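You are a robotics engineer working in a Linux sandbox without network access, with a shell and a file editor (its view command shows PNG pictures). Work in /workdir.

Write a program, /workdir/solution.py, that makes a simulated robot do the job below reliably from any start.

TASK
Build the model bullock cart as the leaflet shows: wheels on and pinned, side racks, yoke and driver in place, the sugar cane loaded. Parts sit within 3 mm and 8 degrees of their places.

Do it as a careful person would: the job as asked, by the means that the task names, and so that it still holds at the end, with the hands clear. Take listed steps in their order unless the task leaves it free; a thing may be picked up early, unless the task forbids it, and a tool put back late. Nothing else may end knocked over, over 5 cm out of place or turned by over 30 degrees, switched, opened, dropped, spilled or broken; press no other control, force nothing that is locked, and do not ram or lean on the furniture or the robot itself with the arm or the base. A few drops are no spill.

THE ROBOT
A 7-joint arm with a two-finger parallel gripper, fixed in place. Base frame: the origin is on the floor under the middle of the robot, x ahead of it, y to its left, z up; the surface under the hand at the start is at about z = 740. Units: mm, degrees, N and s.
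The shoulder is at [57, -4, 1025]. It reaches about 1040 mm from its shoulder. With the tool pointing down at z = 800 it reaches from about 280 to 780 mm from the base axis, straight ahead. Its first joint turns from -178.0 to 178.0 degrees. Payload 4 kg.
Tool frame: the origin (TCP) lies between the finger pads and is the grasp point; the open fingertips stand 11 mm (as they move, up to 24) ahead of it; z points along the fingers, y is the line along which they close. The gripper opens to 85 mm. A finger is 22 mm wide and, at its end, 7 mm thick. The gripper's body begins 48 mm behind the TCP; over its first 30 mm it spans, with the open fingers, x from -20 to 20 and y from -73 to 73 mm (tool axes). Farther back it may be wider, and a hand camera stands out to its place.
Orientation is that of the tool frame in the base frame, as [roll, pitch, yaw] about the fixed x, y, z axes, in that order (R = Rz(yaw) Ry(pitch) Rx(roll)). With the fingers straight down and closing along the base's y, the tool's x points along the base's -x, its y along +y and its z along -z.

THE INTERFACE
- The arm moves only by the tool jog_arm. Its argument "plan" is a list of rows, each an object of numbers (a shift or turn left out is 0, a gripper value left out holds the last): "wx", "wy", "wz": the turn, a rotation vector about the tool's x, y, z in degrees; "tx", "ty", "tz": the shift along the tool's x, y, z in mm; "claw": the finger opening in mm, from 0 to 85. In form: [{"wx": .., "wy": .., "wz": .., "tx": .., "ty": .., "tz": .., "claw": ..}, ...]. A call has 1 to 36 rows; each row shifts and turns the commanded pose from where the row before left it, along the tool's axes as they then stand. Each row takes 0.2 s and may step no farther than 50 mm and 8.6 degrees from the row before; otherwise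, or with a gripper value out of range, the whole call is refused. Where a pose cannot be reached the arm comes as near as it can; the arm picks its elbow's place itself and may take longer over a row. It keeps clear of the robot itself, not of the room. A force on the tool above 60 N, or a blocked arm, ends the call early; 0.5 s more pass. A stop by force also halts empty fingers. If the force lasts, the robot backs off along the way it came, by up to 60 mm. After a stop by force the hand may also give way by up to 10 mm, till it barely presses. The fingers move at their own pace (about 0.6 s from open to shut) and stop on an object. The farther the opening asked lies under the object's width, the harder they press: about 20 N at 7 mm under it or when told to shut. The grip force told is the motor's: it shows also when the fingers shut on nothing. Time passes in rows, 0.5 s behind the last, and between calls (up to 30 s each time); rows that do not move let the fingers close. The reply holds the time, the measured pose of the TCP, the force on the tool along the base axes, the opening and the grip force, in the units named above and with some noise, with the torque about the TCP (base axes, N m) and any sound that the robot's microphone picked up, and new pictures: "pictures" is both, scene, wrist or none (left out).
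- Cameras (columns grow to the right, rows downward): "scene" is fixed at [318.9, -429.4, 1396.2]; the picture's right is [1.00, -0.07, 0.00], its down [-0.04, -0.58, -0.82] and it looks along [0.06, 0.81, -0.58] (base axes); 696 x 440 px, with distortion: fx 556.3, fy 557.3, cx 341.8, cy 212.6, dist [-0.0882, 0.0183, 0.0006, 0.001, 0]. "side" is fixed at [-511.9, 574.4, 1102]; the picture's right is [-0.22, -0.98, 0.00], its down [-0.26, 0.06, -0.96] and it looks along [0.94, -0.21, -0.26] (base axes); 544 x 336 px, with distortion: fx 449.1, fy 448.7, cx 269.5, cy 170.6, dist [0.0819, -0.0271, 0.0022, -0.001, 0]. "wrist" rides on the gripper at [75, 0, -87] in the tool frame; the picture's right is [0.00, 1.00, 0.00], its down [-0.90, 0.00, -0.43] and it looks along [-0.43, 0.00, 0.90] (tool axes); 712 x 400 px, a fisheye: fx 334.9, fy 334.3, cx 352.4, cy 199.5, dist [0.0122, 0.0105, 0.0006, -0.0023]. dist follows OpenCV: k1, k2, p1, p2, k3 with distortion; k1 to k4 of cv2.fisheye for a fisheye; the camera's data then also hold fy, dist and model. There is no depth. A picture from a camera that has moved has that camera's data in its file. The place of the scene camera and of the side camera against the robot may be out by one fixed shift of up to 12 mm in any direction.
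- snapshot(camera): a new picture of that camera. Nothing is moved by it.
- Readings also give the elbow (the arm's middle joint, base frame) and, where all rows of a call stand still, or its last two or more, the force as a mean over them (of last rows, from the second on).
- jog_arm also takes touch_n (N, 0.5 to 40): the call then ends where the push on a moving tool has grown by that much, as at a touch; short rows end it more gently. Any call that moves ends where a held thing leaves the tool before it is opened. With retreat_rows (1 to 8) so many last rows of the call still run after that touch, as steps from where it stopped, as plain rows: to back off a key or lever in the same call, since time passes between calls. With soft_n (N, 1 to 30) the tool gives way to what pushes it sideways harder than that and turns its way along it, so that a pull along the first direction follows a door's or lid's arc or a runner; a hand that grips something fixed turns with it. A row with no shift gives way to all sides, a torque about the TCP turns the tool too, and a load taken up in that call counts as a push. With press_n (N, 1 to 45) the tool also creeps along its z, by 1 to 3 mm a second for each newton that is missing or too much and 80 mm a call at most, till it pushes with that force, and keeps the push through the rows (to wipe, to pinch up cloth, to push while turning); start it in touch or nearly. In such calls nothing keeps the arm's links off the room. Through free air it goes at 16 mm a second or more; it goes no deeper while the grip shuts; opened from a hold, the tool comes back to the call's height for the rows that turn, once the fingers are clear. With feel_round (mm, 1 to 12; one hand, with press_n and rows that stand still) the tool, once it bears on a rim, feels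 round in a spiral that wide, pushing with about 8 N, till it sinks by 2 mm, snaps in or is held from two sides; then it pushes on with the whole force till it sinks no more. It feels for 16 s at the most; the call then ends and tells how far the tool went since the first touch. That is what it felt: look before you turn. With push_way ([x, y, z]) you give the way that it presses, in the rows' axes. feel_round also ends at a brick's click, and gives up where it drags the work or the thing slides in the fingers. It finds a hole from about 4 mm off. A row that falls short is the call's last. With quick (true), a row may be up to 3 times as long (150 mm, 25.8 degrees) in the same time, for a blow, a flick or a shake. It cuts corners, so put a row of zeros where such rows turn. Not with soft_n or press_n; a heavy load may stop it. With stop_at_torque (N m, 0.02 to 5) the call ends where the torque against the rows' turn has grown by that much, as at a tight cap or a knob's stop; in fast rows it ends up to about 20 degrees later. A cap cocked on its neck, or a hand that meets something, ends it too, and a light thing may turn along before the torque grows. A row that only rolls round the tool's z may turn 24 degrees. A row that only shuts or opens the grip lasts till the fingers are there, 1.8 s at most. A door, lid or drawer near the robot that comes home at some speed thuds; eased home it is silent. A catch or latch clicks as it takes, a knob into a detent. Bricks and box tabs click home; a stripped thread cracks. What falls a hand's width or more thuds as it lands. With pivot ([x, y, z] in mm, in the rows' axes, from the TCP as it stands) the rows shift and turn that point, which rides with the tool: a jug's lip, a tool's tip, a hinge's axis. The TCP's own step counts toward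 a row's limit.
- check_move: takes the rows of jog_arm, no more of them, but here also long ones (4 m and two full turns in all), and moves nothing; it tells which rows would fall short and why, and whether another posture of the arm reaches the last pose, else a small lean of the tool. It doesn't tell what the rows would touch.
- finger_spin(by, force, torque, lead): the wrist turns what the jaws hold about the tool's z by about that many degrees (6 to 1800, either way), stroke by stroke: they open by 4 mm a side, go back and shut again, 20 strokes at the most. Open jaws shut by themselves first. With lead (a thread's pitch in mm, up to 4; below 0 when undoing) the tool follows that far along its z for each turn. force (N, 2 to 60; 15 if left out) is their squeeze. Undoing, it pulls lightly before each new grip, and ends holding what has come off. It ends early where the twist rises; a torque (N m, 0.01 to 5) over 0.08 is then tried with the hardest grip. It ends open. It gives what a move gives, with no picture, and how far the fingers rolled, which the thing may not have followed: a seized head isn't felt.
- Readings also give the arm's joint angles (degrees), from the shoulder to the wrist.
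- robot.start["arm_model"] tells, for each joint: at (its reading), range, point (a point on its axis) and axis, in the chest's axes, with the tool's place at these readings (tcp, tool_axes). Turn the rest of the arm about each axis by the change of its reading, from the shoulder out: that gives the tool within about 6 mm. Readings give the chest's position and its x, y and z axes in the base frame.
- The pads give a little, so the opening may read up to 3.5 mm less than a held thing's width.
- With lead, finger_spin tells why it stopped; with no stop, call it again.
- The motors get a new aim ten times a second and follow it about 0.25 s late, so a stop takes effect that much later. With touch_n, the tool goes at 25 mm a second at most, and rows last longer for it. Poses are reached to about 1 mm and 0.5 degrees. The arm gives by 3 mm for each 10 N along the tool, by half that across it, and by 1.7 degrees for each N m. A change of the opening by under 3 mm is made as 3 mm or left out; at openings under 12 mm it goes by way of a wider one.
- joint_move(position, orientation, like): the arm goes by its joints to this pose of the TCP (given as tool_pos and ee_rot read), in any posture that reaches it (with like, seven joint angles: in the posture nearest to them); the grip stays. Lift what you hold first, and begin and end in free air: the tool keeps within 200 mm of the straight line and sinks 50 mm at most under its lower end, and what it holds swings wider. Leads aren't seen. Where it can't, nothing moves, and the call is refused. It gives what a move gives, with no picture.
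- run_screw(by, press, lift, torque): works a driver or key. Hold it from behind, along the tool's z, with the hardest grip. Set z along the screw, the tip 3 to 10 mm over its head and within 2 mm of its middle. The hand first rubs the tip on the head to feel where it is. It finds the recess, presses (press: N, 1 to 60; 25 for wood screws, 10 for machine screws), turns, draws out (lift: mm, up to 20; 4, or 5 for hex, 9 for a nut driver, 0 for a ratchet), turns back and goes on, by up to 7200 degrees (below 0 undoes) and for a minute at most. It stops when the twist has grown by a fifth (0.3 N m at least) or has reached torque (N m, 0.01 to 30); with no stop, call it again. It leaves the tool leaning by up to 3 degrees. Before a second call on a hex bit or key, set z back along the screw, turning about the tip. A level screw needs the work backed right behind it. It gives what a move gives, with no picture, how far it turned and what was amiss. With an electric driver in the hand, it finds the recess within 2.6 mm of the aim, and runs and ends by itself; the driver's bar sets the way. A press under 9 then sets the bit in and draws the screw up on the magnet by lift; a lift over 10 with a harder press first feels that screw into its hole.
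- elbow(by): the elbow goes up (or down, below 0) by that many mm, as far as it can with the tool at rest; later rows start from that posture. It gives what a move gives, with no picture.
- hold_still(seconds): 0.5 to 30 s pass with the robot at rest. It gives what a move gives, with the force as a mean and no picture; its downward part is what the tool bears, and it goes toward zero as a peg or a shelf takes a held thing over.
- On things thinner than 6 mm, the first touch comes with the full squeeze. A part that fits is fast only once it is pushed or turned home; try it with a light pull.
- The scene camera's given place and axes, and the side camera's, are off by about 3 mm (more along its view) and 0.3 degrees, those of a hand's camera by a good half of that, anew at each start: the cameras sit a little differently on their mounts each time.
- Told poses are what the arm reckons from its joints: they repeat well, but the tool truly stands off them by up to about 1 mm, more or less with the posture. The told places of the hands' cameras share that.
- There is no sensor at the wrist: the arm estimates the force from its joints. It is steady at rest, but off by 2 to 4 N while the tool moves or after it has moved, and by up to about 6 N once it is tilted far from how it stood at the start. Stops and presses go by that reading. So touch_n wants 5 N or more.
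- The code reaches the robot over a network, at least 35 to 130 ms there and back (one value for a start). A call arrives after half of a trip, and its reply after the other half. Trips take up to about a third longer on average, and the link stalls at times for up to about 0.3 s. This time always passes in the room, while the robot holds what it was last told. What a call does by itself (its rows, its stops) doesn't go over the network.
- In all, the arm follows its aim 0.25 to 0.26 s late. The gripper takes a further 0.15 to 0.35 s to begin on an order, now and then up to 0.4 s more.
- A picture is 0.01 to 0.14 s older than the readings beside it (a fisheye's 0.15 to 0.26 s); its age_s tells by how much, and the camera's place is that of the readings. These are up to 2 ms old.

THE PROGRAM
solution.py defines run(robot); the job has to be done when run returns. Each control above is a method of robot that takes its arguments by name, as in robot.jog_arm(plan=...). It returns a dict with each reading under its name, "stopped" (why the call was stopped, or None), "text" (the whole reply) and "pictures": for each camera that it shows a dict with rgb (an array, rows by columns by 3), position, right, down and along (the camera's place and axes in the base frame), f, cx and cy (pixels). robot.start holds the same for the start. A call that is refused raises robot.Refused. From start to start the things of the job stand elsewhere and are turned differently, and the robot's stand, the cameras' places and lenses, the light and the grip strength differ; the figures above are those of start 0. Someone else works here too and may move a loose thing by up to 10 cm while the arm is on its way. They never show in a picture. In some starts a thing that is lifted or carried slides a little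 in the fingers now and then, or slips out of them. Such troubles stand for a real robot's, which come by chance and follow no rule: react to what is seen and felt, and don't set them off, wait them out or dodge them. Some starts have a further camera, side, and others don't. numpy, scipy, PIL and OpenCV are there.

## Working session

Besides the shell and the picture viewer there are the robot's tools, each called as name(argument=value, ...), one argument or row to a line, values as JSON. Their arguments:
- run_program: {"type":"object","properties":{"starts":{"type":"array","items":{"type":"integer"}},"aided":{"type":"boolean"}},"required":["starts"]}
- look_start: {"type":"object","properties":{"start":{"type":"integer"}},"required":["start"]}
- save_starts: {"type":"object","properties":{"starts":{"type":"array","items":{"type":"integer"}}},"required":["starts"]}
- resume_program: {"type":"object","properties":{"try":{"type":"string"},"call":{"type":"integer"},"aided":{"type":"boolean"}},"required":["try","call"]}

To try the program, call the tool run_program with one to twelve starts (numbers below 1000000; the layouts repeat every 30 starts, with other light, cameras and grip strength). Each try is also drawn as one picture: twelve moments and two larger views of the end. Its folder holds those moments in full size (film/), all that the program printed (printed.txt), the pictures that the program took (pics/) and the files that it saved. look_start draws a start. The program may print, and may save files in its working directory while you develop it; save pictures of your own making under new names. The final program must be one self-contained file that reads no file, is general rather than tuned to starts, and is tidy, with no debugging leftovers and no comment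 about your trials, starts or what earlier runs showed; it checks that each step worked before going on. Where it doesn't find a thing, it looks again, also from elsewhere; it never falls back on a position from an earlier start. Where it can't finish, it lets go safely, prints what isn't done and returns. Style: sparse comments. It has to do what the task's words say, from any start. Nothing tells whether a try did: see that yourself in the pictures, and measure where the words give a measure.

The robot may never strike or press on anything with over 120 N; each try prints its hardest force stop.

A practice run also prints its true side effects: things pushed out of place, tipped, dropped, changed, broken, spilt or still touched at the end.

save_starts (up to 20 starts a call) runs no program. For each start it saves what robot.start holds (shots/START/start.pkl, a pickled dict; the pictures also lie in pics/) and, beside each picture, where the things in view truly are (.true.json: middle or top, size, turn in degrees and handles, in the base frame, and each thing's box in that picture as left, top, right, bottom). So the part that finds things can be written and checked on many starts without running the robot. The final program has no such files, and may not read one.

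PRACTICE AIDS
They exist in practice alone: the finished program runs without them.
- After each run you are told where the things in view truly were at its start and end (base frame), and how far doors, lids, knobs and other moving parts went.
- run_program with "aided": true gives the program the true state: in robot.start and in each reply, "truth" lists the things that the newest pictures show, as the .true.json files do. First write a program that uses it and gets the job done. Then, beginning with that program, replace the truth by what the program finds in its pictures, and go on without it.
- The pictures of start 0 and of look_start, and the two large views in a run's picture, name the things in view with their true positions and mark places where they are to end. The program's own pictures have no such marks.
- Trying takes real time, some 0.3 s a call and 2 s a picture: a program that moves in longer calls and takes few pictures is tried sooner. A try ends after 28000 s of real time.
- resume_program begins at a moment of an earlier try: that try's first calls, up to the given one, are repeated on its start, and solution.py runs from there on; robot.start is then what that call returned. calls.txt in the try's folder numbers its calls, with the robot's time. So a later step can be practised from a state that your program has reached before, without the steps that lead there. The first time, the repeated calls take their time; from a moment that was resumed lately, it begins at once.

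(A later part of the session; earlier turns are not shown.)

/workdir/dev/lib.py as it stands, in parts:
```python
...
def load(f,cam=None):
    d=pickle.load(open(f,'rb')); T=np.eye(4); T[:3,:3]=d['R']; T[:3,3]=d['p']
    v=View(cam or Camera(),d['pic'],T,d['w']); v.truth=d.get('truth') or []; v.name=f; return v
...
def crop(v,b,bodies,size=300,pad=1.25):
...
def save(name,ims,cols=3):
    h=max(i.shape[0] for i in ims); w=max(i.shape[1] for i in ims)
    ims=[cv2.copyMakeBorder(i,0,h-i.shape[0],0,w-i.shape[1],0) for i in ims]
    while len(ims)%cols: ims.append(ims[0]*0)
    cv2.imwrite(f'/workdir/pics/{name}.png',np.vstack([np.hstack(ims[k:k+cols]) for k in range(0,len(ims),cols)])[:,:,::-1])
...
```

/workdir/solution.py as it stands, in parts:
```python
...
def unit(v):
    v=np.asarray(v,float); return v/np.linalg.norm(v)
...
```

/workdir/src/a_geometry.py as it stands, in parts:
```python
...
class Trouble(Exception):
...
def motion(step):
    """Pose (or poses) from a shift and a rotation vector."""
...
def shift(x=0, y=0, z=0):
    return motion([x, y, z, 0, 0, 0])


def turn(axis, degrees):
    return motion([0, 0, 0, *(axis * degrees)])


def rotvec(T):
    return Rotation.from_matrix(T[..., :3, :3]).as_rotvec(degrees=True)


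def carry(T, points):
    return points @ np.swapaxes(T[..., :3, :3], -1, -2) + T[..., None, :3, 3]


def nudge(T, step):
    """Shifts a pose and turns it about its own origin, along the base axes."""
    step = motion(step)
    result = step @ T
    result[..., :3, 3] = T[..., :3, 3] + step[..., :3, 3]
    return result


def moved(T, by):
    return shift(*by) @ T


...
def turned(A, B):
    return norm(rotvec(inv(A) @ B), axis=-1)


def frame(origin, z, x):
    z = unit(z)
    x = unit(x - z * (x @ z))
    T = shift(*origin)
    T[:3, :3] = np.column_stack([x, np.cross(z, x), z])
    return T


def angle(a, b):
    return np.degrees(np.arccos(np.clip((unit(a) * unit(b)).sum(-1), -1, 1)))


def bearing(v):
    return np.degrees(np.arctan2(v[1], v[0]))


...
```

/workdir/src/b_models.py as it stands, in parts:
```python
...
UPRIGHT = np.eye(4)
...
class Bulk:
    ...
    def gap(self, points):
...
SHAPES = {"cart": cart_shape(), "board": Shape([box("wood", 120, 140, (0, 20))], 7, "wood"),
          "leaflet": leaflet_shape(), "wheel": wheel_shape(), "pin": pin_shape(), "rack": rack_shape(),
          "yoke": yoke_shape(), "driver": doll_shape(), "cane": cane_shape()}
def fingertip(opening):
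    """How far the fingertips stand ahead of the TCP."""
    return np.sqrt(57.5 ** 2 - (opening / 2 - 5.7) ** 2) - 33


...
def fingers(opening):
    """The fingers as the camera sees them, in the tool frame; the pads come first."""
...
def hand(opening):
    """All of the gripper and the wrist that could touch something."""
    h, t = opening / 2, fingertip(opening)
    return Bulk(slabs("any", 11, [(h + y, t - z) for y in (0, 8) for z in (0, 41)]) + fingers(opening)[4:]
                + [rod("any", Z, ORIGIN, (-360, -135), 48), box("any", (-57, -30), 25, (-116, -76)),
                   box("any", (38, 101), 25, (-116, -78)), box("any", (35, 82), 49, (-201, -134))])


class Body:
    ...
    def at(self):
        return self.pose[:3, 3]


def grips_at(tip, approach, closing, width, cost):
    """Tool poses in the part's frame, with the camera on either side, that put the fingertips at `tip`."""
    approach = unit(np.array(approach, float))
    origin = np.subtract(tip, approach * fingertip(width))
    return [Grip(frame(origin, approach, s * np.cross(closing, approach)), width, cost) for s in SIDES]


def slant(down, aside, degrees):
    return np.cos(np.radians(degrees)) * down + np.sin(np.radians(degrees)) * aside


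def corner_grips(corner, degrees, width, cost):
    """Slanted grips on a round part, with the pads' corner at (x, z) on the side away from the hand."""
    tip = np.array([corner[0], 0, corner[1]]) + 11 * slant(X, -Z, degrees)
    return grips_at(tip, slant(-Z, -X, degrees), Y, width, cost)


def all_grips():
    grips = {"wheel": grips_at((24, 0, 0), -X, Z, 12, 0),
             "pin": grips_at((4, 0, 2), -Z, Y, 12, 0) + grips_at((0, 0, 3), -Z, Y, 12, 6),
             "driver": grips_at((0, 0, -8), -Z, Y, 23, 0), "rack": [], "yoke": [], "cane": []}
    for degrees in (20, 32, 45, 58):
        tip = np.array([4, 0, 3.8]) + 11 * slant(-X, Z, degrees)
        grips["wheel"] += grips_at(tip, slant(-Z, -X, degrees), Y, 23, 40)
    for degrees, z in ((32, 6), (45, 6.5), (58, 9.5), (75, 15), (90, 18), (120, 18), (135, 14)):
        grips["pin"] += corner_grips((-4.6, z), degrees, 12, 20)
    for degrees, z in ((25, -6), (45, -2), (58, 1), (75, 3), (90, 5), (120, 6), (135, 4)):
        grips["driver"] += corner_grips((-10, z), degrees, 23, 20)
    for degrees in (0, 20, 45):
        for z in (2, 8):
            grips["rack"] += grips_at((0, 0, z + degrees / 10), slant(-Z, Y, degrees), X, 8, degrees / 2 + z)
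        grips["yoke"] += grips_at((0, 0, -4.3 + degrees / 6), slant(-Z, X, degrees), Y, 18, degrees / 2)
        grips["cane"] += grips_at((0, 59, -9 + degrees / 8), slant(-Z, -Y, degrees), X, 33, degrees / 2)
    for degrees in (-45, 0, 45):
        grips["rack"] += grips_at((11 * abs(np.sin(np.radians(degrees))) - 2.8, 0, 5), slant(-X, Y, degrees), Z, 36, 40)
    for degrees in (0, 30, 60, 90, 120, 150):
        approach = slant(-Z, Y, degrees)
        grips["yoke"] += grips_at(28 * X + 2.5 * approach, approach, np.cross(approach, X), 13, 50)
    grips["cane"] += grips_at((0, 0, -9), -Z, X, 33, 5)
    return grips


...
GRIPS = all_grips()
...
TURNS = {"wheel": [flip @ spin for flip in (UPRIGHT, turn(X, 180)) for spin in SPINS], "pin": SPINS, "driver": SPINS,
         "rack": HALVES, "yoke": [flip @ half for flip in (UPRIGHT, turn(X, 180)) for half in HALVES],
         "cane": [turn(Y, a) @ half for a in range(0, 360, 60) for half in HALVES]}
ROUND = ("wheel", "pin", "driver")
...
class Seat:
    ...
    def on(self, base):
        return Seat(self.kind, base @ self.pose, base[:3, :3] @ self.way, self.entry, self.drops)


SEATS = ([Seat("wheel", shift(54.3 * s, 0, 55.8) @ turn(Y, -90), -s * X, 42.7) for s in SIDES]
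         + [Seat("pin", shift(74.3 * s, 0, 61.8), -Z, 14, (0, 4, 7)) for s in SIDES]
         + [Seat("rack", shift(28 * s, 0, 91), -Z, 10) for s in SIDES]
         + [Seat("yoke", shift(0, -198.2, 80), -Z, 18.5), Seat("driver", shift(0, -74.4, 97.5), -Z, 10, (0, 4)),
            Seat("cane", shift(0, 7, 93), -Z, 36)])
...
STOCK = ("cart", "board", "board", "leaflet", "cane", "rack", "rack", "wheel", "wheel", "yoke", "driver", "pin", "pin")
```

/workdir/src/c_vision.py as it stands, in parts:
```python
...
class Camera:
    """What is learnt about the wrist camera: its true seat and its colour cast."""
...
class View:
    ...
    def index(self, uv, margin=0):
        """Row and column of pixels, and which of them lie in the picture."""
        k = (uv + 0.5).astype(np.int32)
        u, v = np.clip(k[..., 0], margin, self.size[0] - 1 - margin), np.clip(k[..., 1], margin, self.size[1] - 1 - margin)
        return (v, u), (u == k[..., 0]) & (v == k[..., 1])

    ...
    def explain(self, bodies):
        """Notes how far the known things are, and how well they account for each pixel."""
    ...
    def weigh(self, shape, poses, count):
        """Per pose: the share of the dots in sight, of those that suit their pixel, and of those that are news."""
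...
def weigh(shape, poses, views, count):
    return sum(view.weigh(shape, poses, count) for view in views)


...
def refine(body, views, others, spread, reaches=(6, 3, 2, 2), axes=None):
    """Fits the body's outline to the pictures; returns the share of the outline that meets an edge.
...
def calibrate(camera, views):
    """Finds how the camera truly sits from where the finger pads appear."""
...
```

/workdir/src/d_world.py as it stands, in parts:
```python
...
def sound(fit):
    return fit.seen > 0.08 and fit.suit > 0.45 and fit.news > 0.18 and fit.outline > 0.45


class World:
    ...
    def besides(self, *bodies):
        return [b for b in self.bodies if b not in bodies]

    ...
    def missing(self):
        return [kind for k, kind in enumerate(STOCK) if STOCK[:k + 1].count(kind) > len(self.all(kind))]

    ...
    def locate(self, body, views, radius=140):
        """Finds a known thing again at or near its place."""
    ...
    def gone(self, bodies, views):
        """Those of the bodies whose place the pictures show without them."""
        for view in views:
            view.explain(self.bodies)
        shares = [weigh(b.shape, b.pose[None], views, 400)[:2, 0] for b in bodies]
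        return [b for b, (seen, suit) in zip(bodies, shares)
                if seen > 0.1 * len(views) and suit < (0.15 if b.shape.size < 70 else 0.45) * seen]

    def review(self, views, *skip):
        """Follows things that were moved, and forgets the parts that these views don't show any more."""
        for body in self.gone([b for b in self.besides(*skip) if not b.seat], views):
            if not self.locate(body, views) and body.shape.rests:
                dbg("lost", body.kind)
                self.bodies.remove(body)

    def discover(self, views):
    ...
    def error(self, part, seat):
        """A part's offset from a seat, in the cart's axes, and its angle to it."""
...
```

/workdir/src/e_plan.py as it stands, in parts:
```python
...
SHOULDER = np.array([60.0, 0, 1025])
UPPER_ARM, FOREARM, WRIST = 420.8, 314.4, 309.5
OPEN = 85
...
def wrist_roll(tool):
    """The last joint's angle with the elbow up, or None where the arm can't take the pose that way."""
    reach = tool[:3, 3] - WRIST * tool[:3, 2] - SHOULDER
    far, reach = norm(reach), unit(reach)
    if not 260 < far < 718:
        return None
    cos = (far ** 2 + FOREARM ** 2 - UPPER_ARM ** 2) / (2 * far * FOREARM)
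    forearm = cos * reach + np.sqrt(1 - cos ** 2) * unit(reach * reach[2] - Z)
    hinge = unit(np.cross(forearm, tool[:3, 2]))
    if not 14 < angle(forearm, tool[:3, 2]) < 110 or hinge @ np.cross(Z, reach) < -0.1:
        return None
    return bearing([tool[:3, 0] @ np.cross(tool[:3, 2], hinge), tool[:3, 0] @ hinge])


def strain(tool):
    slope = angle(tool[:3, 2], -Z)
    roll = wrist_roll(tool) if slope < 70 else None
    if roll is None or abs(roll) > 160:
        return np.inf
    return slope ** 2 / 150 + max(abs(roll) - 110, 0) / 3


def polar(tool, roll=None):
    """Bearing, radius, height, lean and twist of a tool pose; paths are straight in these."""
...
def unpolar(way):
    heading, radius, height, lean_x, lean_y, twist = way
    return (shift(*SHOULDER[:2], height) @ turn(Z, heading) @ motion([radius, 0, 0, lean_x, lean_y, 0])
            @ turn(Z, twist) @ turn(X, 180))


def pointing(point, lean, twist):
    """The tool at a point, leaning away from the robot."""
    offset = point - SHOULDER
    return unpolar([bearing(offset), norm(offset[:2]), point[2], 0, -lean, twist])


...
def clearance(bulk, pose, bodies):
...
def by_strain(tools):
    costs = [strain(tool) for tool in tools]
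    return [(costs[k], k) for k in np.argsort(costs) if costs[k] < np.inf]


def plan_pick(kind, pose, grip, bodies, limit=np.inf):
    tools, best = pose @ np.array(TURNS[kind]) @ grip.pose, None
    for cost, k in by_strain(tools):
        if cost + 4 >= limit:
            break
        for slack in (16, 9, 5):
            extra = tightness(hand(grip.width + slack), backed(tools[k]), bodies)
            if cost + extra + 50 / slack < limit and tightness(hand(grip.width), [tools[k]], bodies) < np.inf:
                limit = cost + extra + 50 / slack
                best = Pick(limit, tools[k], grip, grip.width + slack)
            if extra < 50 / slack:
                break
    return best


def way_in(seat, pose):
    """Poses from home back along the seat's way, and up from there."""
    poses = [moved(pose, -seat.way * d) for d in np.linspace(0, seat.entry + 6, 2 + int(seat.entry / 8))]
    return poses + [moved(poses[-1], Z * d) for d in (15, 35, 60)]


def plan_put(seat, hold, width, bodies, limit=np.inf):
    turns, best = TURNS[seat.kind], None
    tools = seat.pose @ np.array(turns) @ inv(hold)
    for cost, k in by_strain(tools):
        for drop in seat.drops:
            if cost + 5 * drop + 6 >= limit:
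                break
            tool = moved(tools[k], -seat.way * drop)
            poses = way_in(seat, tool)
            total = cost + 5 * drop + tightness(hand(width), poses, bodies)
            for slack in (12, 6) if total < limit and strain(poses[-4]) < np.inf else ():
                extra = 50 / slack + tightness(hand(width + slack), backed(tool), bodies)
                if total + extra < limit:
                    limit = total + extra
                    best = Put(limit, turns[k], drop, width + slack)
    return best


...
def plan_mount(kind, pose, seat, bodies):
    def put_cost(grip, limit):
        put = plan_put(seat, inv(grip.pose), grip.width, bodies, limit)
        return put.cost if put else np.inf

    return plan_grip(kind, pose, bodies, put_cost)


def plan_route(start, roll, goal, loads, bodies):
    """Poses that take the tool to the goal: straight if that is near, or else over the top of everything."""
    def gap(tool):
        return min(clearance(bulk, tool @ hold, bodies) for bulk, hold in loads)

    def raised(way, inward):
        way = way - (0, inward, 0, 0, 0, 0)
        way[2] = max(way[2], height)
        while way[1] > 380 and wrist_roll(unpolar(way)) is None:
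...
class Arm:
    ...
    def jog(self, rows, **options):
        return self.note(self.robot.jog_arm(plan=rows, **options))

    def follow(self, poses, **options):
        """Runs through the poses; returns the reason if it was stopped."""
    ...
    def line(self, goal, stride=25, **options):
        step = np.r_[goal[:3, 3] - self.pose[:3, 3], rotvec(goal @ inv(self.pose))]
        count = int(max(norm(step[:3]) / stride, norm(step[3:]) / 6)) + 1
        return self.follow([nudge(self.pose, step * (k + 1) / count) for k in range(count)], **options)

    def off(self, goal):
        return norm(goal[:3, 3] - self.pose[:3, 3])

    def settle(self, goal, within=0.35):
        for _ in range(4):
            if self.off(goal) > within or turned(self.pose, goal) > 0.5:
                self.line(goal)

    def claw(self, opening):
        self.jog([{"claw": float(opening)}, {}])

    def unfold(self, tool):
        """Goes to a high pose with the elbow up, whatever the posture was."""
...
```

```bash
cd /workdir; python - <<'E'
p='src/b_models.py'; s=open(p).read()
s=s.replace('''grips["pin"] += corner_grips((-4.6, z), degrees, 12, 20)''','''grips["pin"] += corner_grips((-4.6, z), degrees, 12, 40)''')
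s=s.replace('''grips["driver"] += corner_grips((-10, z), degrees, 23, 20)''','''grips["driver"] += corner_grips((-10, z), degrees, 23, 30) + corner_grips((-4.5, z), degrees, 23, 70)''')
s=s.replace('''        grips["cane"] += grips_at((0, 59, -9 + degrees / 8), slant(-Z, -Y, degrees), X, 33, degrees / 2)
''','''    for degrees, y in ((-16, 67), (-8, 62), (0, 59), (20, 59), (45, 59)):
        grips["cane"] += grips_at((0, y, -9 + abs(degrees) / 8), slant(-Z, -Y, degrees), X, 33, abs(degrees) / 2 + y - 59)
''')
open(p,'w').write(s)
p='src/e_plan.py'; s=open(p).read()
s=s.replace('if not 260 < far < 718:','if not 260 < far < 726:')
s=s.replace('''    return slope ** 2 / 150 + max(abs(roll) - 110, 0) / 3''','''    far = norm(tool[:3, 3] - WRIST * tool[:3, 2] - SHOULDER)
    return slope ** 2 / 150 + max(abs(roll) - 110, 0) / 3 + max(far - 700, 0)''')
s=s.replace('''def plan_pick(kind, pose, grip, bodies, limit=np.inf):
    tools, best = pose @ np.array(TURNS[kind]) @ grip.pose, None
    for cost, k in by_strain(tools):
        if cost + 4 >= limit:
            break
        for slack in (16, 9, 5):''','''def plan_pick(kind, pose, grip, bodies, limit=np.inf, like=None):
    tools, best = pose @ np.array(TURNS[kind]) @ grip.pose, None
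    tools = tools if like is None else tools[turned(like, tools) < 20]
    for cost, k in by_strain(tools):
        if cost + 7 >= limit:
            break
        for slack in (16, 9, 5) if strain(tools[k] @ shift(z=-30)) < np.inf else ():''')
s=s.replace('if cost + 5 * drop + 6 >= limit:','if cost + 5 * drop + 10 >= limit:')
s=s.replace('''def plan_route(''','''def blockers(seat, bodies):
    """The loose parts in the way of a part going to its seat."""
    return [b for b in bodies if b.shape.rests and not b.seat and min(
        SHAPES[seat.kind].gap(carry(inv(pose) @ b.pose, b.shape.cloud)) for pose in way_in(seat, seat.pose)) < 6]


def plan_route(''')
open(p,'w').write(s)
E
cat > src/f_task.py <<'E'
# ---------------------------------------------------------------- the job

PECKS = [np.zeros(2)] + [radius * np.array([np.cos(t), np.sin(t)]) for radius, count in ((0.8, 6), (1.6, 10))
                         for t in np.arange(count) * 2 * np.pi / count]
TOLERANCE, TILT_TOLERANCE = 2.3, 6.0


class Builder:
    def __init__(self, robot):
        self.robot, self.arm, self.world, self.camera = robot, Arm(robot), World(), Camera()
        self.held = self.hold = self.width = None
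        self.facing_forward = False

    # ------------------------------------------------------------ moving and looking

    def loads(self):
        return [(hand(round(self.arm.opening)), UPRIGHT)] + ([(self.held.shape, self.hold)] if self.held else [])

    def roomy(self, tool):
        bodies = self.world.besides(self.held)
        return strain(tool) < np.inf and all(clearance(bulk, tool @ hold, bodies) > 8 for bulk, hold in self.loads())

    def check_hold(self):
        if self.held and self.arm.opening < self.width - 5:
            part, self.held = self.held, None
            self.world.bodies.remove(part)
            raise Trouble(f"the {part.kind} slipped out of the fingers")

    def go(self, goal):
        arm = self.arm
        stopped = arm.follow(plan_route(arm.pose, arm.roll, goal, self.loads(), self.world.besides(self.held)))
        self.check_hold()
        if not stopped and arm.off(goal) > 3:
            arm.settle(goal, 2)
        if stopped or arm.off(goal) > 8:
            raise Trouble(stopped or "the arm fell short")

    def look(self):
        picture = self.arm.jog([{}, {}], pictures="wrist")["pictures"]["wrist"]
        self.check_hold()
        if self.held:
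            self.held.pose = self.arm.pose @ self.hold
        view = View(self.camera, picture, self.arm.pose, self.arm.opening)
        dbg_view(self, view)
        return view

    def look_from(self, tools):
        """A picture from the first of these poses that has room, in a list."""
        for tool in tools:
            if self.roomy(tool):
                self.go(tool)
                return [self.look()]
        return []

    def look_around(self, tool):
        """Two pictures from behind a tool pose, one of them from the side."""
        inward = -unit((tool[:3, 3] - SHOULDER) * (1, 1, 0))
        side = 1 if (self.arm.pose[:3, 3] - tool[:3, 3]) @ tool[:3, 1] > 0 else -1
        views = []
        for asides in ((60 * side, -60 * side, 35 * side, -35 * side), (0,)):
            views += self.look_from(moved(tool @ shift(0, aside, -back), inward * pull + Z * up)
                                    for up, pull in ((0, 0), (0, 30), (35, 30), (35, 70), (80, 110))
                                    for back in (80, 105, 60) for aside in asides)
        if not views:
            raise Trouble("there is no room to look from")
        return views

    def vantage(self, point):
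        tools = [pointing(point, lean, twist) for lean in (0, 15, 30, 45) for twist in (90, -90, 0, 135, -135)]
        return next((t for t in tools if self.roomy(t @ shift(z=-105))), tools[-1])

    def survey(self, heading, radius=525, twist=90, asides=(-40, -20, 0, 20, 40)):
        tools = [unpolar([heading + aside, radius, 1080, 0, 0, twist]) @ turn(Y, 18) for aside in asides]
        tools = sorted(tools, key=lambda t: bearing(t[:3, 3]), reverse=bool(polar(self.arm.pose)[0] > heading))
        return [view for tool in tools for view in self.look_from([tool])]

    def prepare(self):
        scene = self.robot.start["pictures"]["scene"]
        eye, sight = np.array(scene["position"]), np.array(scene["along"])
        self.heading = bearing(eye + sight * (TABLE - eye[2]) / sight[2] - SHOULDER)
        self.arm.claw(OPEN)
        try:
            self.arm.unfold(unpolar([self.heading - 40, 450, 1100, 0, 0, 90]))
        except self.robot.Refused:
            self.arm.line(moved(self.arm.pose, Z * max(1080 - self.arm.pose[2, 3], 0)))
        views = self.survey(self.heading)
        calibrate(self.camera, views)
        self.world.discover(views)
        self.search(set(STOCK))

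    def search(self, kinds):
        """Surveys the table from ever new places while one of these things is missing."""
        for radius, twist, aside in ((490, -90, 0), (580, 90, 10), (420, 90, -10), (560, -90, -10)):
            if not kinds & set(self.world.missing()):
                return
            self.arm.claw(OPEN)
            if self.world.all("cart"):
                self.heading = bearing(self.world.cart.at - SHOULDER)
            views = self.survey(self.heading + aside, radius, twist)
            self.world.review(views)
            self.world.discover(views)

    def examine(self, part, tool):
        views = self.look_around(tool)
        self.world.review(views, part)
        if not self.world.locate(part, views):
            self.world.bodies.remove(part)
            self.world.discover(views)
            raise Trouble(f"the {part.kind} isn't where it was")
        return views

    # ------------------------------------------------------------ taking a part

    def take(self, part, seat):
        """Picks a part up in a grip from which it can go to the seat, whose pose is in the base frame."""
        arm, others = self.arm, self.world.besides(part)
        pick = plan_mount(part.kind, part.pose, seat, others)
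        arm.claw(OPEN)
        for _ in range(3):
            if not pick:
                raise Trouble(f"no grip suits the {part.kind}")
            views = self.examine(part, pick.tool)
            others, before = self.world.besides(part), pick.tool
            pick = (plan_pick(part.kind, part.pose, pick.grip, others, like=before)
                    or plan_mount(part.kind, part.pose, seat, others))
            if pick and turned(before, pick.tool) < 25 and norm((before - pick.tool)[:3, 3]) < 25:
                break
        else:
            raise Trouble(f"the {part.kind} doesn't stay in one place")
        dbg_pick(part, pick)
        self.reach(pick)
        view = self.look()
        before = part.pose
        for v in views + [view]:
            v.explain(others)
        fit = self.world.fit(part.kind, part.pose, views + [view], others)
        dbg_fit("preclose", Body(part.kind, fit.pose), fit, views + [view])
        if self.world.gone([part], [view]) or not sound(fit) or norm((fit.pose - before)[:3, 3]) > 3.5:
            raise Trouble(f"the {part.kind} isn't between the fingers")
        part.pose = fit.pose
        self.close(part, pick.grip)
        self.withdraw()
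        self.track(self.look(), fresh=True)

    def reach(self, pick):
        arm = self.arm
        arm.claw(pick.opening)
        self.go(pick.tool @ shift(z=-30))
        arm.settle(pick.tool @ shift(z=-30), 0.6)
        if arm.line(pick.tool, 3, touch_n=8):
            if arm.off(pick.tool) > 3:
                raise Trouble("the fingers met something")
            arm.line(arm.pose @ shift(z=-1.5))
        else:
            arm.settle(pick.tool, 0.6)

    def close(self, part, grip):
        """Shuts the fingers, which centre the part and square it to themselves."""
        arm = self.arm
        arm.claw(0)
        dbg("  closed", arm.opening)
        if abs(arm.opening - grip.width) > 4:
            raise Trouble(f"the fingers didn't close on the {part.kind}")
        meant, seen = inv(grip.pose), inv(arm.pose) @ part.pose
        if part.kind in ROUND:
            seen = frame(seen[:3, 3], seen[:3, 2] * np.sign(seen[:3, 2] @ meant[:3, 2]), meant[:3, 0])
        else:
            seen = min(seen @ np.array(TURNS[part.kind]), key=lambda pose: turned(meant, pose))
        step = np.r_[(seen - meant)[:3, 3], rotvec(seen @ inv(meant))]
        dbg("  off grip", step)
        self.held, self.hold, self.width = part, nudge(meant, step * (1, 0, 1, 0, 1, 0)), arm.opening
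        part.seat = None

    def withdraw(self):
        """Draws the held part off the axle if it is on one, and lifts it."""
        arm, part = self.arm, self.held
        part.pose = arm.pose @ self.hold
        for seat in SEATS[:2] if part.kind == "wheel" else ():
            offset, _ = self.world.error(part, seat)
            left = seat.entry + offset @ seat.way
            if norm(offset[1:]) < 8 and 0 < left < seat.entry + 10:
                arm.line(moved(arm.pose, -seat.on(self.world.cart.pose).way * (left + 6)), 3)
        arm.line(moved(arm.pose, Z * 30), 5)
        self.check_hold()

    def track(self, view, fresh=False):
        """Notices whether the held part has slid or swung in the fingers."""
        part, others, tool = self.held, self.world.besides(self.held), view.tool
        pads = tool @ shift(z=fingertip(self.width) - 10)
        down = unit(-Z + tool[:3, 1] * tool[2, 1])
        axes = frame(pads[:3, 3], down, np.cross(tool[:3, 1], down))
        view.explain(others)
        fits = []
        for slid, swung in ((0, 0), (2, 0), (5, 0), (8, 0), (12, 0), (0, 10), (0, -10), (5, 12), (5, -12)):
            body = Body(part.kind, axes @ motion([0, 0, slid, 0, swung, 0]) @ inv(axes) @ tool @ self.hold)
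            spread = [0.6, 0.3, 3, 0.7, 5, 0.7] if slid or swung else [0.3, 0.3, 0.3, 0.7, 1.5, 0.7]
            outline = refine(body, [view], others, spread, (4, 3, 2, 2), axes)
            seen, suit, _ = view.weigh(part.shape, body.pose[None], 1200)[:, 0]
            fits.append((outline + suit / (seen + 0.02) - (0.08 if slid or swung else 0), body.pose))
        score, pose = max(fits, key=lambda f: f[0])
        dbg_track(self, view, fits, pose)
        if score > 0.9 and (fresh or pose is not fits[0][1]):
            part.pose, self.hold = pose, inv(tool) @ pose

    # ------------------------------------------------------------ putting a part down

    def home(self, seat, put):
        return moved(seat.pose @ put.turn @ inv(self.hold), -seat.way * put.drop)

    def poised(self, seat, put, gap):
        return moved(self.home(seat, put), -seat.way * (seat.entry - put.drop + gap))

    def plan_put(self, seat):
        put = plan_put(seat, self.hold, round(self.width), self.world.besides(self.held))
        if not put or blockers(seat, self.world.besides(self.held)):
            raise Trouble(f"the way for the {seat.kind} isn't free")
        return put

    def line_up(self, seat, base):
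        """Brings the held part to just before a seat on the base body, looking at both as it comes."""
        for _ in range(4):
            put, before = self.plan_put(seat.on(base.pose)), base.pose
            ready = self.poised(seat.on(base.pose), put, 6)
            inward = -unit((ready[:3, 3] - SHOULDER) * (1, 1, 0))
            views = self.look_from(moved(ready, Z * up + inward * pull)
                                   for pull in (0, 20, 50, 90) for up in (60, 85, 40, 120))
            if not views:
                raise Trouble("there is no room to look from")
            self.track(views[0])
            self.world.review(views, base, self.held)
            if not self.world.locate(base, views):
                raise Trouble(f"the {base.kind} isn't where it was")
            if norm((base.pose - before)[:3, 3]) > 10 or turned(base.pose, before) > 5:
                continue
            put, before = self.plan_put(seat.on(base.pose)), base.pose
            self.go(self.poised(seat.on(base.pose), put, 6))
            views.append(self.look())
            self.track(views[1])
            if self.world.gone([base], views[1:]):
                self.world.locate(base, views[1:])
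            elif self.world.locate(base, views) and norm((base.pose - before)[:3, 3]) < 5:
                dbg_put(self, seat, put)
                return put
            self.arm.line(moved(self.arm.pose, Z * 30))
        raise Trouble(f"the {base.kind} doesn't stay in one place")

    def drop_in(self, seat, put):
        """Lowers the held part into its hole, trying round about where it meets the rim."""
        arm = self.arm
        for peck in PECKS:
            aside = np.r_[peck, 0]
            arm.settle(moved(self.poised(seat, put, 3), aside), 0.3)
            home = moved(self.home(seat, put), aside)
            touched = arm.line(moved(home, -Z * (0 if put.drop else 1.5)), 1.2, touch_n=6)
            self.check_hold()
            left = arm.pose[2, 3] - home[2, 3]
            dbg("  peck", peck, "left %.1f" % left, (arm.pose - home)[:2, 3], bool(touched))
            if left < 2.5:
                arm.line(moved(arm.pose, Z * (0.8 if touched else 0)))
                return
            arm.line(moved(arm.pose, Z * (seat.entry - put.drop + 3 - left)), 4)
        raise Trouble(f"the {seat.kind} doesn't go in")

    def slide_on(self, seat, put):
        """Pushes the held wheel onto the axle; the light cart giving way shows that the bore has missed."""
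        arm, cart = self.arm, self.world.cart
        for peck in (0, -0.8, 0.8, -1.6, 1.6):
            placed = seat.on(cart.pose)
            arm.settle(moved(self.poised(placed, put, 2), Z * peck), 0.3)
            touched = arm.line(moved(self.poised(placed, put, -7), Z * peck), 1.2, touch_n=8)
            before = cart.pose
            if not self.world.locate(cart, [self.look()]):
                break
            pushed = (seat.on(cart.pose).pose - placed.pose)[:3, 3] @ placed.way
            dbg("  engage", peck, "pushed %.1f" % pushed, (cart.pose - before)[:3, 3], bool(touched))
            if pushed < 2 and not touched:
                arm.line(moved(arm.pose, placed.way * (seat.entry - 7 + pushed)), 2, touch_n=10)
                return self.check_hold()
            arm.line(moved(arm.pose, -placed.way * 6), 3)
        arm.line(moved(arm.pose, -seat.on(cart.pose).way * 10), 3)
        raise Trouble("the wheel doesn't go onto the axle")

    def let_go(self, opening):
        arm, part = self.arm, self.held
        part.pose, self.held = arm.pose @ self.hold, None
        arm.claw(opening)
        arm.line(arm.pose @ shift(z=-45), 8)
        return part

    def mount(self, seat):
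        cart = self.world.cart
        put = self.line_up(seat, cart)
        if seat.kind == "wheel":
            self.slide_on(seat, put)
        else:
            self.drop_in(seat.on(cart.pose), put)
        tool = self.arm.pose
        part = self.let_go(put.opening)
        part.pose = seat.on(cart.pose).pose
        self.arm.line(self.arm.pose @ shift(z=-20))
        self.arm.claw(OPEN)
        self.world.locate(cart, self.examine(part, tool))
        if not self.seated(part, seat):
            raise Trouble(f"the {part.kind} doesn't sit right")
        part.seat = seat

    def seated(self, part, seat):
        offset, tilt = self.world.error(part, seat)
        dbg("  seated?", part.kind, offset, "%.1f" % tilt)
        return norm(offset) < TOLERANCE and tilt < TILT_TOLERANCE

    # ------------------------------------------------------------ the steps

    def open_seats(self):
        return [seat for seat in SEATS if not any(b.seat is seat for b in self.world.bodies)]

    def advance(self):
        world = self.world
        kind = self.open_seats()[0].kind
        self.search({"cart", kind})
        parts = [b for b in world.all(kind) if not b.seat]
        if not parts or not world.all("cart"):
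            raise Trouble(f"no {kind} can be found")
        options = []
        for part in parts:
            for seat in [s for s in self.open_seats() if s.kind == kind]:
                placed, others = seat.on(world.cart.pose), world.besides(part)
                pick = not blockers(placed, others) and plan_mount(kind, part.pose, placed, others)
                options += [(pick.cost, part, seat)] if pick else []
        if not options:
            raise Trouble(f"no grip suits the {kind}")
        _, part, seat = min(options, key=lambda o: o[0])
        self.take(part, seat.on(world.cart.pose))
        self.mount(seat)

    def build(self):
        self.prepare()
        while self.open_seats():
            self.advance()


def run(robot):
    builder = Builder(robot)
    try:
        builder.build()
    except Trouble as trouble:
        print("Not done:", trouble)
E
cat > dev/hooks.py <<'E'
import pickle as _pickle, time as _time
LEVEL=1; LOG=[]; TRUTH=[None]; CALLS=[0]; T0=_time.time()
KIND={'model cart with bullocks':'cart','cart wheel':'wheel','brass linch pin':'pin','side rack':'rack','yoke':'yoke','driver doll':'driver','sugar cane bundle':'cane','load board':'board','wheel board':'board'}
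np.set_printoptions(precision=1,suppress=True,linewidth=200)
OUT=[]
def dbg(*a,level=1):
    if level<=LEVEL: print(*a,flush=True)
def truth_err(body,truth):
    T=[t for t in truth or [] if KIND.get(t['name'])==body.kind]
    if not T: return ''
    p=body.at+(body.pose[:3,:3]@[1,-89.7,46] if body.kind=='cart' else 0); t=min(T,key=lambda t:norm(t['centre']-p))
    return 'err %s tilt %.0f/%s'%((p-t['centre']).round(1),angle(body.pose[:3,2],Z),t['tilt'])
def dbg_fit(tag,body,fit,views):
    dbg(tag,body.kind,','.join(str(getattr(v,'n','')) for v in views),body.at.round(1),'NONE' if not fit else ' '.join('%.2f'%x for x in fit[1:]),truth_err(body,[t for t in getattr(views[-1],'truth',[])] or [t for v in views[::-1] for t in getattr(v,'truth',[])]))
def dbg_reply(reply):
    TRUTH[0]=reply.get('truth'); CALLS[0]+=1
    if reply.get('stopped'): dbg('   stop:',reply['stopped'][:60],reply['contact_force'],reply.get('sound') or '',level=2)
def dbg_view(b,view):
    view.n=len(LOG)+1; view.truth=TRUTH[0] or []
    LOG.append(dict(n=view.n,call=CALLS[0]-1,tool=view.tool,opening=view.opening,told=view.told,focal=view.focal,centre=view.centre,dist=view.dist,mount=b.camera.mount,truth=view.truth,
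        bodies=[(o.kind,o.pose,SEATS.index(o.seat) if o.seat else None) for o in b.world.bodies],held=b.world.bodies.index(b.held) if b.held else None,hold=b.hold,width=b.width))
    _pickle.dump(LOG,open('log.pkl','wb'))
def dbg_pick(part,pick):
    dbg('PICK',part.kind,'call',CALLS[0]-1,'t %.0f'%(_time.time()-T0),'grip',[g is pick.grip for g in GRIPS[part.kind]].index(True),'open',pick.opening,'slope %.0f roll %.0f cost %.0f'%(angle(pick.tool[:3,2],-Z),wrist_roll(pick.tool),pick.cost))
def dbg_put(b,seat,put):
    T=b.arm.pose; dbg('PUT',seat.kind,'call',CALLS[0]-1,'drop',put.drop,'open',put.opening,'slope %.0f roll %.0f cost %.0f'%(angle(T[:3,2],-Z),b.arm.roll,put.cost))
def dbg_track(b,view,fits,pose):
    H=inv(view.tool)@pose; k=[f[1] is pose for f in fits].index(True)
    dbg('  track',view.n,'k',k,'%.2f/%.2f'%(fits[k][0],fits[0][0]),np.r_[(H-b.hold)[:3,3],rotvec(H@inv(b.hold))],truth_err(Body(b.held.kind,pose),view.truth))
E
cat > build.py <<'E'
import glob,re,sys
src=''.join(open(f).read() for f in sorted(glob.glob('/workdir/src/*.py')))
if 'final' in sys.argv: src=''.join(l for l in src.splitlines(True) if not re.match(r'\s*dbg\w*\(',l))
else: src+='\n'+open('/workdir/dev/hooks.py').read()+''.join('\n'+open(f).read() for f in sys.argv[1:])
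open('/workdir/solution.py','w').write(src); compile(src,'s','exec'); print(len(src.splitlines()),'lines')
E
cp solution.py dev/collect.py; python build.py
```

```text
1521 lines
```

run_program(
  starts=[27],
  aided=true,
)

```text
start 27: the program ran to its end; ended at 304 s after 146 calls; force stops 0; side effects: none; picture: runs/008_start27/film.png
truly, at the start (base frame, mm): model cart with bullocks middle [425.0, 317.0, 786.0], turned -44.0 degrees; cart wheel middle [235.0, 585.0, 788.0], turned -45.0 degrees; brass linch pin middle [146.0, 496.0, 760.0], turned -45.0 degrees; cart wheel middle [306.0, 514.0, 788.0], turned -45.0 degrees; brass linch pin middle [401.0, 121.0, 754.0], turned -6.0 degrees; side rack middle [632.0, 196.0, 773.0], turned -45.0 degrees; side rack middle [674.0, 153.0, 773.0], turned -45.0 degrees; yoke middle [572.0, 65.0, 774.0], turned -45.0 degrees; driver doll middle [476.0, 173.0, 770.0], turned -21.0 degrees; sugar cane bundle middle [731.0, 90.0, 780.0], turned -45.0 degrees; wheel board middle [227.0, 520.0, 750.0], turned -45.0 degrees; bullock cart leaflet middle [636.0, 563.0, 873.0], turned -58.0 degrees
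truly, at the end (base frame, mm): model cart with bullocks middle [425.0, 317.0, 786.0], turned -44.0 degrees; cart wheel middle [526.0, 345.0, 795.0], turned -44.0 degrees; brass linch pin middle [146.0, 496.0, 760.0], turned -45.0 degrees; cart wheel middle [450.0, 419.0, 795.0], turned -44.0 degrees; brass linch pin middle [435.0, 434.0, 802.0], turned 37.0 degrees; side rack middle [632.0, 196.0, 773.0], turned -45.0 degrees; side rack middle [674.0, 153.0, 773.0], turned -45.0 degrees; yoke middle [572.0, 65.0, 774.0], turned -45.0 degrees; driver doll middle [476.0, 173.0, 770.0], turned -21.0 degrees; sugar cane bundle middle [731.0, 90.0, 780.0], turned -45.0 degrees; bullock cart leaflet middle [636.0, 563.0, 873.0], turned -58.0 degrees; wheel board middle [227.0, 520.0, 750.0], turned -45.0 degrees; load board middle [649.0, 93.0, 754.0], turned -45.0 degrees
82.2 739.3] 0.22 0.63 0.57 0.92 err [-0.7  0.2 -0.6] tilt 0/0
  engage 0 pushed 0.1 [-0.1 -0.2 -0.1] False
locate wheel 28,29 [448.4 419.7 795. ] 0.27 0.72 0.57 0.95 err [-1.6  0.7  0. ] tilt 90/4
locate cart 28,29 [486.2 382.7 739.4] 0.71 0.74 0.73 0.98 err [-0.6  0.6 -0.7] tilt 0/0
  seated? wheel [ 1.2  0.2 -0.4] 0.2
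locate wheel 30,31 [233.2 585.  787. ] 0.27 0.77 0.74 0.95 err [-1.8  0.  -1. ] tilt 90/1
PICK wheel call 82 t 221 grip 0 open 28 slope 0 roll -28 cost 4
preclose wheel 30,31,32 [232.9 584.8 787.2] 0.37 0.77 0.73 0.94 err [-2.1 -0.2 -0.8] tilt 90/1
  closed 11.8
  off grip [-0.8 -0.1 -0.2  0.   0.   0.2]
  track 33 k 0 1.62/1.62 [ 1.  -0.9 -0.1 -0.3  1.5  0. ] err [-1.4  0.5 -0.6] tilt 90/1
  track 34 k 2 1.59/1.58 [-0.7 -0.1  0.6  0.  -1.   0.1] err [-1.6  0.3 -0.9] tilt 90/3
locate cart 34 [485.7 382.6 739.1] 0.27 0.84 0.77 0.91 err [-1.2  0.7 -0.9] tilt 0/0
  track 35 k 0 1.50/1.50 [-0.   0.   0.1  0.1 -0.  -0. ] err [-2.1  1.1 -1. ] tilt 89/2
locate cart 34,35 [485.8 382.5 739.2] 0.49 0.84 0.75 0.88 err [-1.1  0.6 -0.8] tilt 0/0
PUT wheel call 94 drop 0 open 24 slope 1 roll 16 cost 20
locate cart 36 [485.9 382.5 739.3] 0.20 0.88 0.76 0.90 err [-0.9  0.6 -0.5] tilt 0/0
  engage 0 pushed -0.1 [ 0.1 -0.   0.1] False
locate wheel 37,38 [524.3 345.8 796. ] 0.28 0.71 0.58 0.94 err [-1.7  0.8  1. ] tilt 90/1
locate cart 37,38 [485.6 382.8 739.2] 0.63 0.83 0.76 0.96 err [-1.1  0.8 -0.7] tilt 0/0
  seated? wheel [-1.   0.5  1.2] 0.2
locate pin 39,40 [400.5 122.  753.4] 0.35 0.94 0.93 0.97 err [-0.5  1.  -0.6] tilt 0/0
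PICK pin call 114 t 296 grip 1 open 28 slope 0 roll -109 cost 7
preclose pin 39,40,41 [400.4 122.1 753.2] 0.53 0.93 0.93 0.92 err [-0.6  1.1 -0.8] tilt 1/0
  closed 11.8
  off grip [-0.2 -0.3  0.   0.3 -0.2 -0. ]
  track 42 k 0 1.33/1.33 [-0.1  0.   0.  -0.  -0.4  0. ] err [-0.3  1.6 -0.5] tilt 1/1
  track 43 k 0 1.60/1.60 [-0.2 -0.4 -0.   0.4 -0.2 -0.1] err [-0.9  1.2 -0.4] tilt 0/1
locate cart 43 [486.9 382.6 738.6] 0.25 0.95 0.94 0.99 err [ 0.   0.7 -1.3] tilt 0/0
  track 44 k 6 1.43/1.39 [-1.3 -0.2  0.1  0.1 -6.3 -0.1] err [-1.7  1.7 -0.6] tilt 6/1
locate cart 43,44 [486.8 382.9 739.1] 0.47 0.89 0.86 0.98 err [-0.1  1.  -0.9] tilt 0/0
PUT pin call 132 drop 0 open 24 slope 1 roll -80 cost 26
  peck [0. 0.] left 0.7 [-0.2  0.7] False
locate pin 45,46 [433.3 434.9 800.5] NONE err [-1.7  0.9 -1.5] tilt 0/6
found pin 45,46 [447.6 397.9 750.2] 0.13 0.89 0.75 0.62 err [ 12.6 -36.1 -51.8] tilt 90/6
Not done: the pin isn't where it was
```

```bash
cd /workdir; ls runs/008_start27 runs/008_start27/pics | head -24 | tr '\n' ' '; cat >> dev/lib.py <<'E'
class Run:
    def __init__(s,name):
        s.dir=glob.glob(f'/workdir/runs/{name}*')[0]; s.log=pickle.load(open(s.dir+'/log.pkl','rb')); s.cam=Camera()
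        s.files=sorted(glob.glob(s.dir+'/pics/*_wrist.png'))[-len(s.log):]
        for n in range(1,min(6,len(s.log))): s.view(n)
    def view(s,n):
        e=s.log[n-1]; T=e['told']; s.cam.mount=e['mount']
        pic=dict(rgb=cv2.imread(s.files[n-1])[:,:,::-1].copy(),position=T[:3,3],along=T[:3,2],right=T[:3,0],f=e['focal'][0],fy=e['focal'][1],cx=e['centre'][0],cy=e['centre'][1],dist=e['dist'])
        v=View(s.cam,pic,e['tool'],e['opening']); v.n=n; v.truth=e['truth']; return v
    def world(s,n):
        e=s.log[n-1]; w=World()
        for k,p,seat in e['bodies']:
            b=Body(k,p); b.seat=None if seat is None else SEATS[seat]; w.bodies.append(b)
        w.held=None if e['held'] is None else w.bodies[e['held']]; return w
def nearest(w,kind,v): return min(w.all(kind),key=lambda b:norm(b.at-v.tool[:3,3]))
E
cat > dev/show.py <<'E'
exec(open('/workdir/dev/lib.py').read())
# show.py run kind|full n...
r=Run(sys.argv[1]); ims=[]
for n in map(int,sys.argv[3:]):
    v=r.view(n); w=r.world(n)
    ims.append(outline(v,w.bodies) if sys.argv[2]=='full' else crop(v,w.held if w.held and w.held.kind==sys.argv[2] else nearest(w,sys.argv[2],v),w.bodies,330,2.0))
save('m',ims,2 if sys.argv[2]=='full' else min(len(ims),4))
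E
python dev/show.py 008 pin 39 40 41 42 43 44 45 46; grep -c . runs/008_start27/printed.txt; grep PICK runs/008_start27/printed.txt
```

```text
runs/008_start27: calls.txt film film.png log.pkl pics printed.txt solution.py  runs/008_start27/pics: 000_scene.json 000_scene.png 000_side.json 000_side.png 000_wrist.json 000_wrist.png 005_wrist.json 005_wrist.png 007_wrist.json 007_wrist.png 010_wrist.json 010_wrist.png 012_wrist.json 012_wrist.png 60
PICK wheel call 50 t 163 grip 1 open 28 slope 0 roll -19 cost 4
PICK wheel call 82 t 221 grip 0 open 28 slope 0 roll -28 cost 4
PICK pin call 114 t 296 grip 1 open 28 slope 0 roll -109 cost 7
```

View /workdir/pics/m.png

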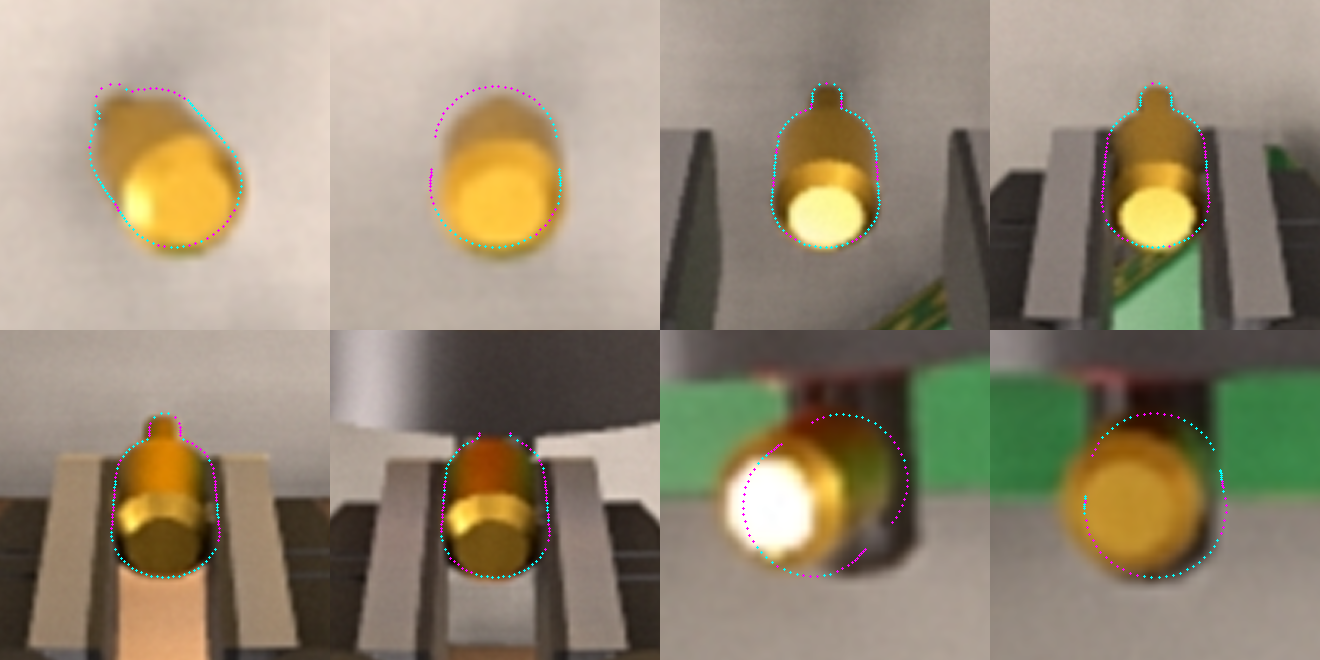

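```bash
cd /workdir; head -24 runs/008_start27/printed.txt | cut -c1-130; cat > dev/t17.py <<'E'
exec(open('/workdir/dev/lib.py').read())
r=Run(sys.argv[1]); ns=list(map(int,sys.argv[3:])); V=[r.view(n) for n in ns]; w=r.world(ns[-1]); LEVEL=2
b=nearest(w,sys.argv[2],V[-1]); t0=time.time(); f=w.locate(b,V); print('%.1fs'%(time.time()-t0))
save('m',[crop(v,b,w.bodies,330,2.0) for v in V],len(V))
E
python dev/t17.py 008 pin 45 46; python dev/show.py 008 full 2 3 4 8
```

```text
found cart 1,2,3,4,5 [485.6 382.  739. ] 1.41 0.87 0.84 0.94 err [-1.2 -0.  -0.9] tilt 0/0
found board 1,2,3,4,5 [647.6  94.3 741. ] 1.91 0.78 0.77 0.98 err [ 420.6 -425.7   -9. ] tilt 0/0
found board 1,2,3,4,5 [225.4 519.5 741.4] 2.42 0.71 0.71 0.95 err [-1.6 -0.5 -8.6] tilt 0/0
found leaflet 1,2,3,4,5 [553.4 513.2 739.3] 1.06 0.85 0.81 0.57 
found cane 1,2,3,4,5 [728.6  91.5 782.1] 0.28 0.74 0.74 0.84 err [-2.4  1.5  2.1] tilt 0/0
found rack 1,2,3,4,5 [672.3 154.  773.9] 0.38 0.87 0.87 0.95 err [-1.7  1.   0.9] tilt 1/0
found rack 1,2,3,4,5 [629.6 196.1 774. ] 0.48 0.77 0.77 0.90 err [-2.4  0.1  1. ] tilt 1/0
found wheel 1,2,3,4,5 [303.6 513.7 788.6] 0.49 0.73 0.68 0.91 err [-2.4 -0.3  0.6] tilt 90/1
found wheel 1,2,3,4,5 [233.6 583.8 787.4] 0.25 0.70 0.62 0.93 err [-1.4 -1.2 -0.6] tilt 89/1
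found driver 1,2,3,4,5 [474.3 173.4 769.6] 0.34 0.86 0.79 0.92 err [-1.7  0.4 -0.4] tilt 0/0
found pin 6,7,8,9,10 [401.4 121.2 753.3] 0.72 0.67 0.63 0.98 err [ 0.4  0.2 -0.7] tilt 0/0
found yoke 16,17,18,19,20 [569.8  65.8 775.4] 0.76 0.91 0.63 0.93 err [-2.2  0.8  1.4] tilt 5/0
found pin 16,17,18,19,20 [144.7 493.9 763.2] 0.30 0.97 0.94 0.96 err [-1.3 -2.1  3.2] tilt 0/0
locate wheel 21,22 [304.  514.6 787.3] 0.26 0.76 0.73 0.95 err [-2.   0.6 -0.7] tilt 90/1
PICK wheel call 50 t 163 grip 1 open 28 slope 0 roll -19 cost 4
preclose wheel 21,22,23 [303.9 514.6 787.3] 0.36 0.77 0.74 0.95 err [-2.1  0.6 -0.7] tilt 90/1
  closed 11.8
  off grip [ 0.1 -0.2 -0.1 -0.1 -0.   0.3]
  track 24 k 0 1.63/1.63 [ 0.4 -0.9  0.2 -0.4  0.6  0.1] err [-0.8  1.  -0.6] tilt 90/1
  track 25 k 0 1.54/1.54 [-0.3  0.1  0.1 -0.1 -0.4  0.1] err [-1.3  0.4 -1.3] tilt 90/2
locate cart 25 [486.3 382.8 739.9] 0.30 0.64 0.58 0.95 err [-0.5  0.7 -0.3] tilt 0/0
  track 26 k 0 1.55/1.55 [-0.   0.   0.2 -0.  -0.1  0. ] err [-1.   0.5 -1.5] tilt 90/1
locate cart 25,26 [486.2 382.4 739.4] 0.53 0.61 0.56 0.92 err [-0.6  0.4 -0.5] tilt 0/0
PUT wheel call 65 drop 0 open 24 slope 1 roll -4 cost 29
pin [([446.5, 401.8, 747.7], 90, 0.26, 0.89, 0.72, 0.0, 0.44), ([444.9, 402.7, 759.7], 153, 0.28, 0.88, 0.67, 0.48, 0.78), ([444.0, 401.3, 748.0], 90, 0.28, 0.79, 0.66, 0.0, 0.35), ([443.1, 397.1, 754.6], 180, 0.17, 0.94, 0.81, 0.0, 0.15), ([442.6, 397.0, 752.5], 180, 0.17, 0.92, 0.74, 0.0, 0.11), ([444.7, 398.9, 744.3], 0, 0.16, 0.88, 0.67, 0.0, 0.33), ([443.4, 399.7, 752.9], 0, 0.18, 0.86, 0.59, 0.13, 0.46), ([446.2, 404.0, 744.6], 0, 0.16, 0.81, 0.58, 0.0, 0.25), ([442.1, 398.6, 748.4], 0, 0.18, 0.88, 0.63, 0.21, 0.56), ([442.3, 398.3, 746.3], 0, 0.18, 0.89, 0.66, 0.12, 0.48)]
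locate pin 45,46 [444.9 402.7 759.7] 0.28 0.88 0.67 0.48 err [  9.9 -31.3 -42.3] tilt 153/6
0.8s
```

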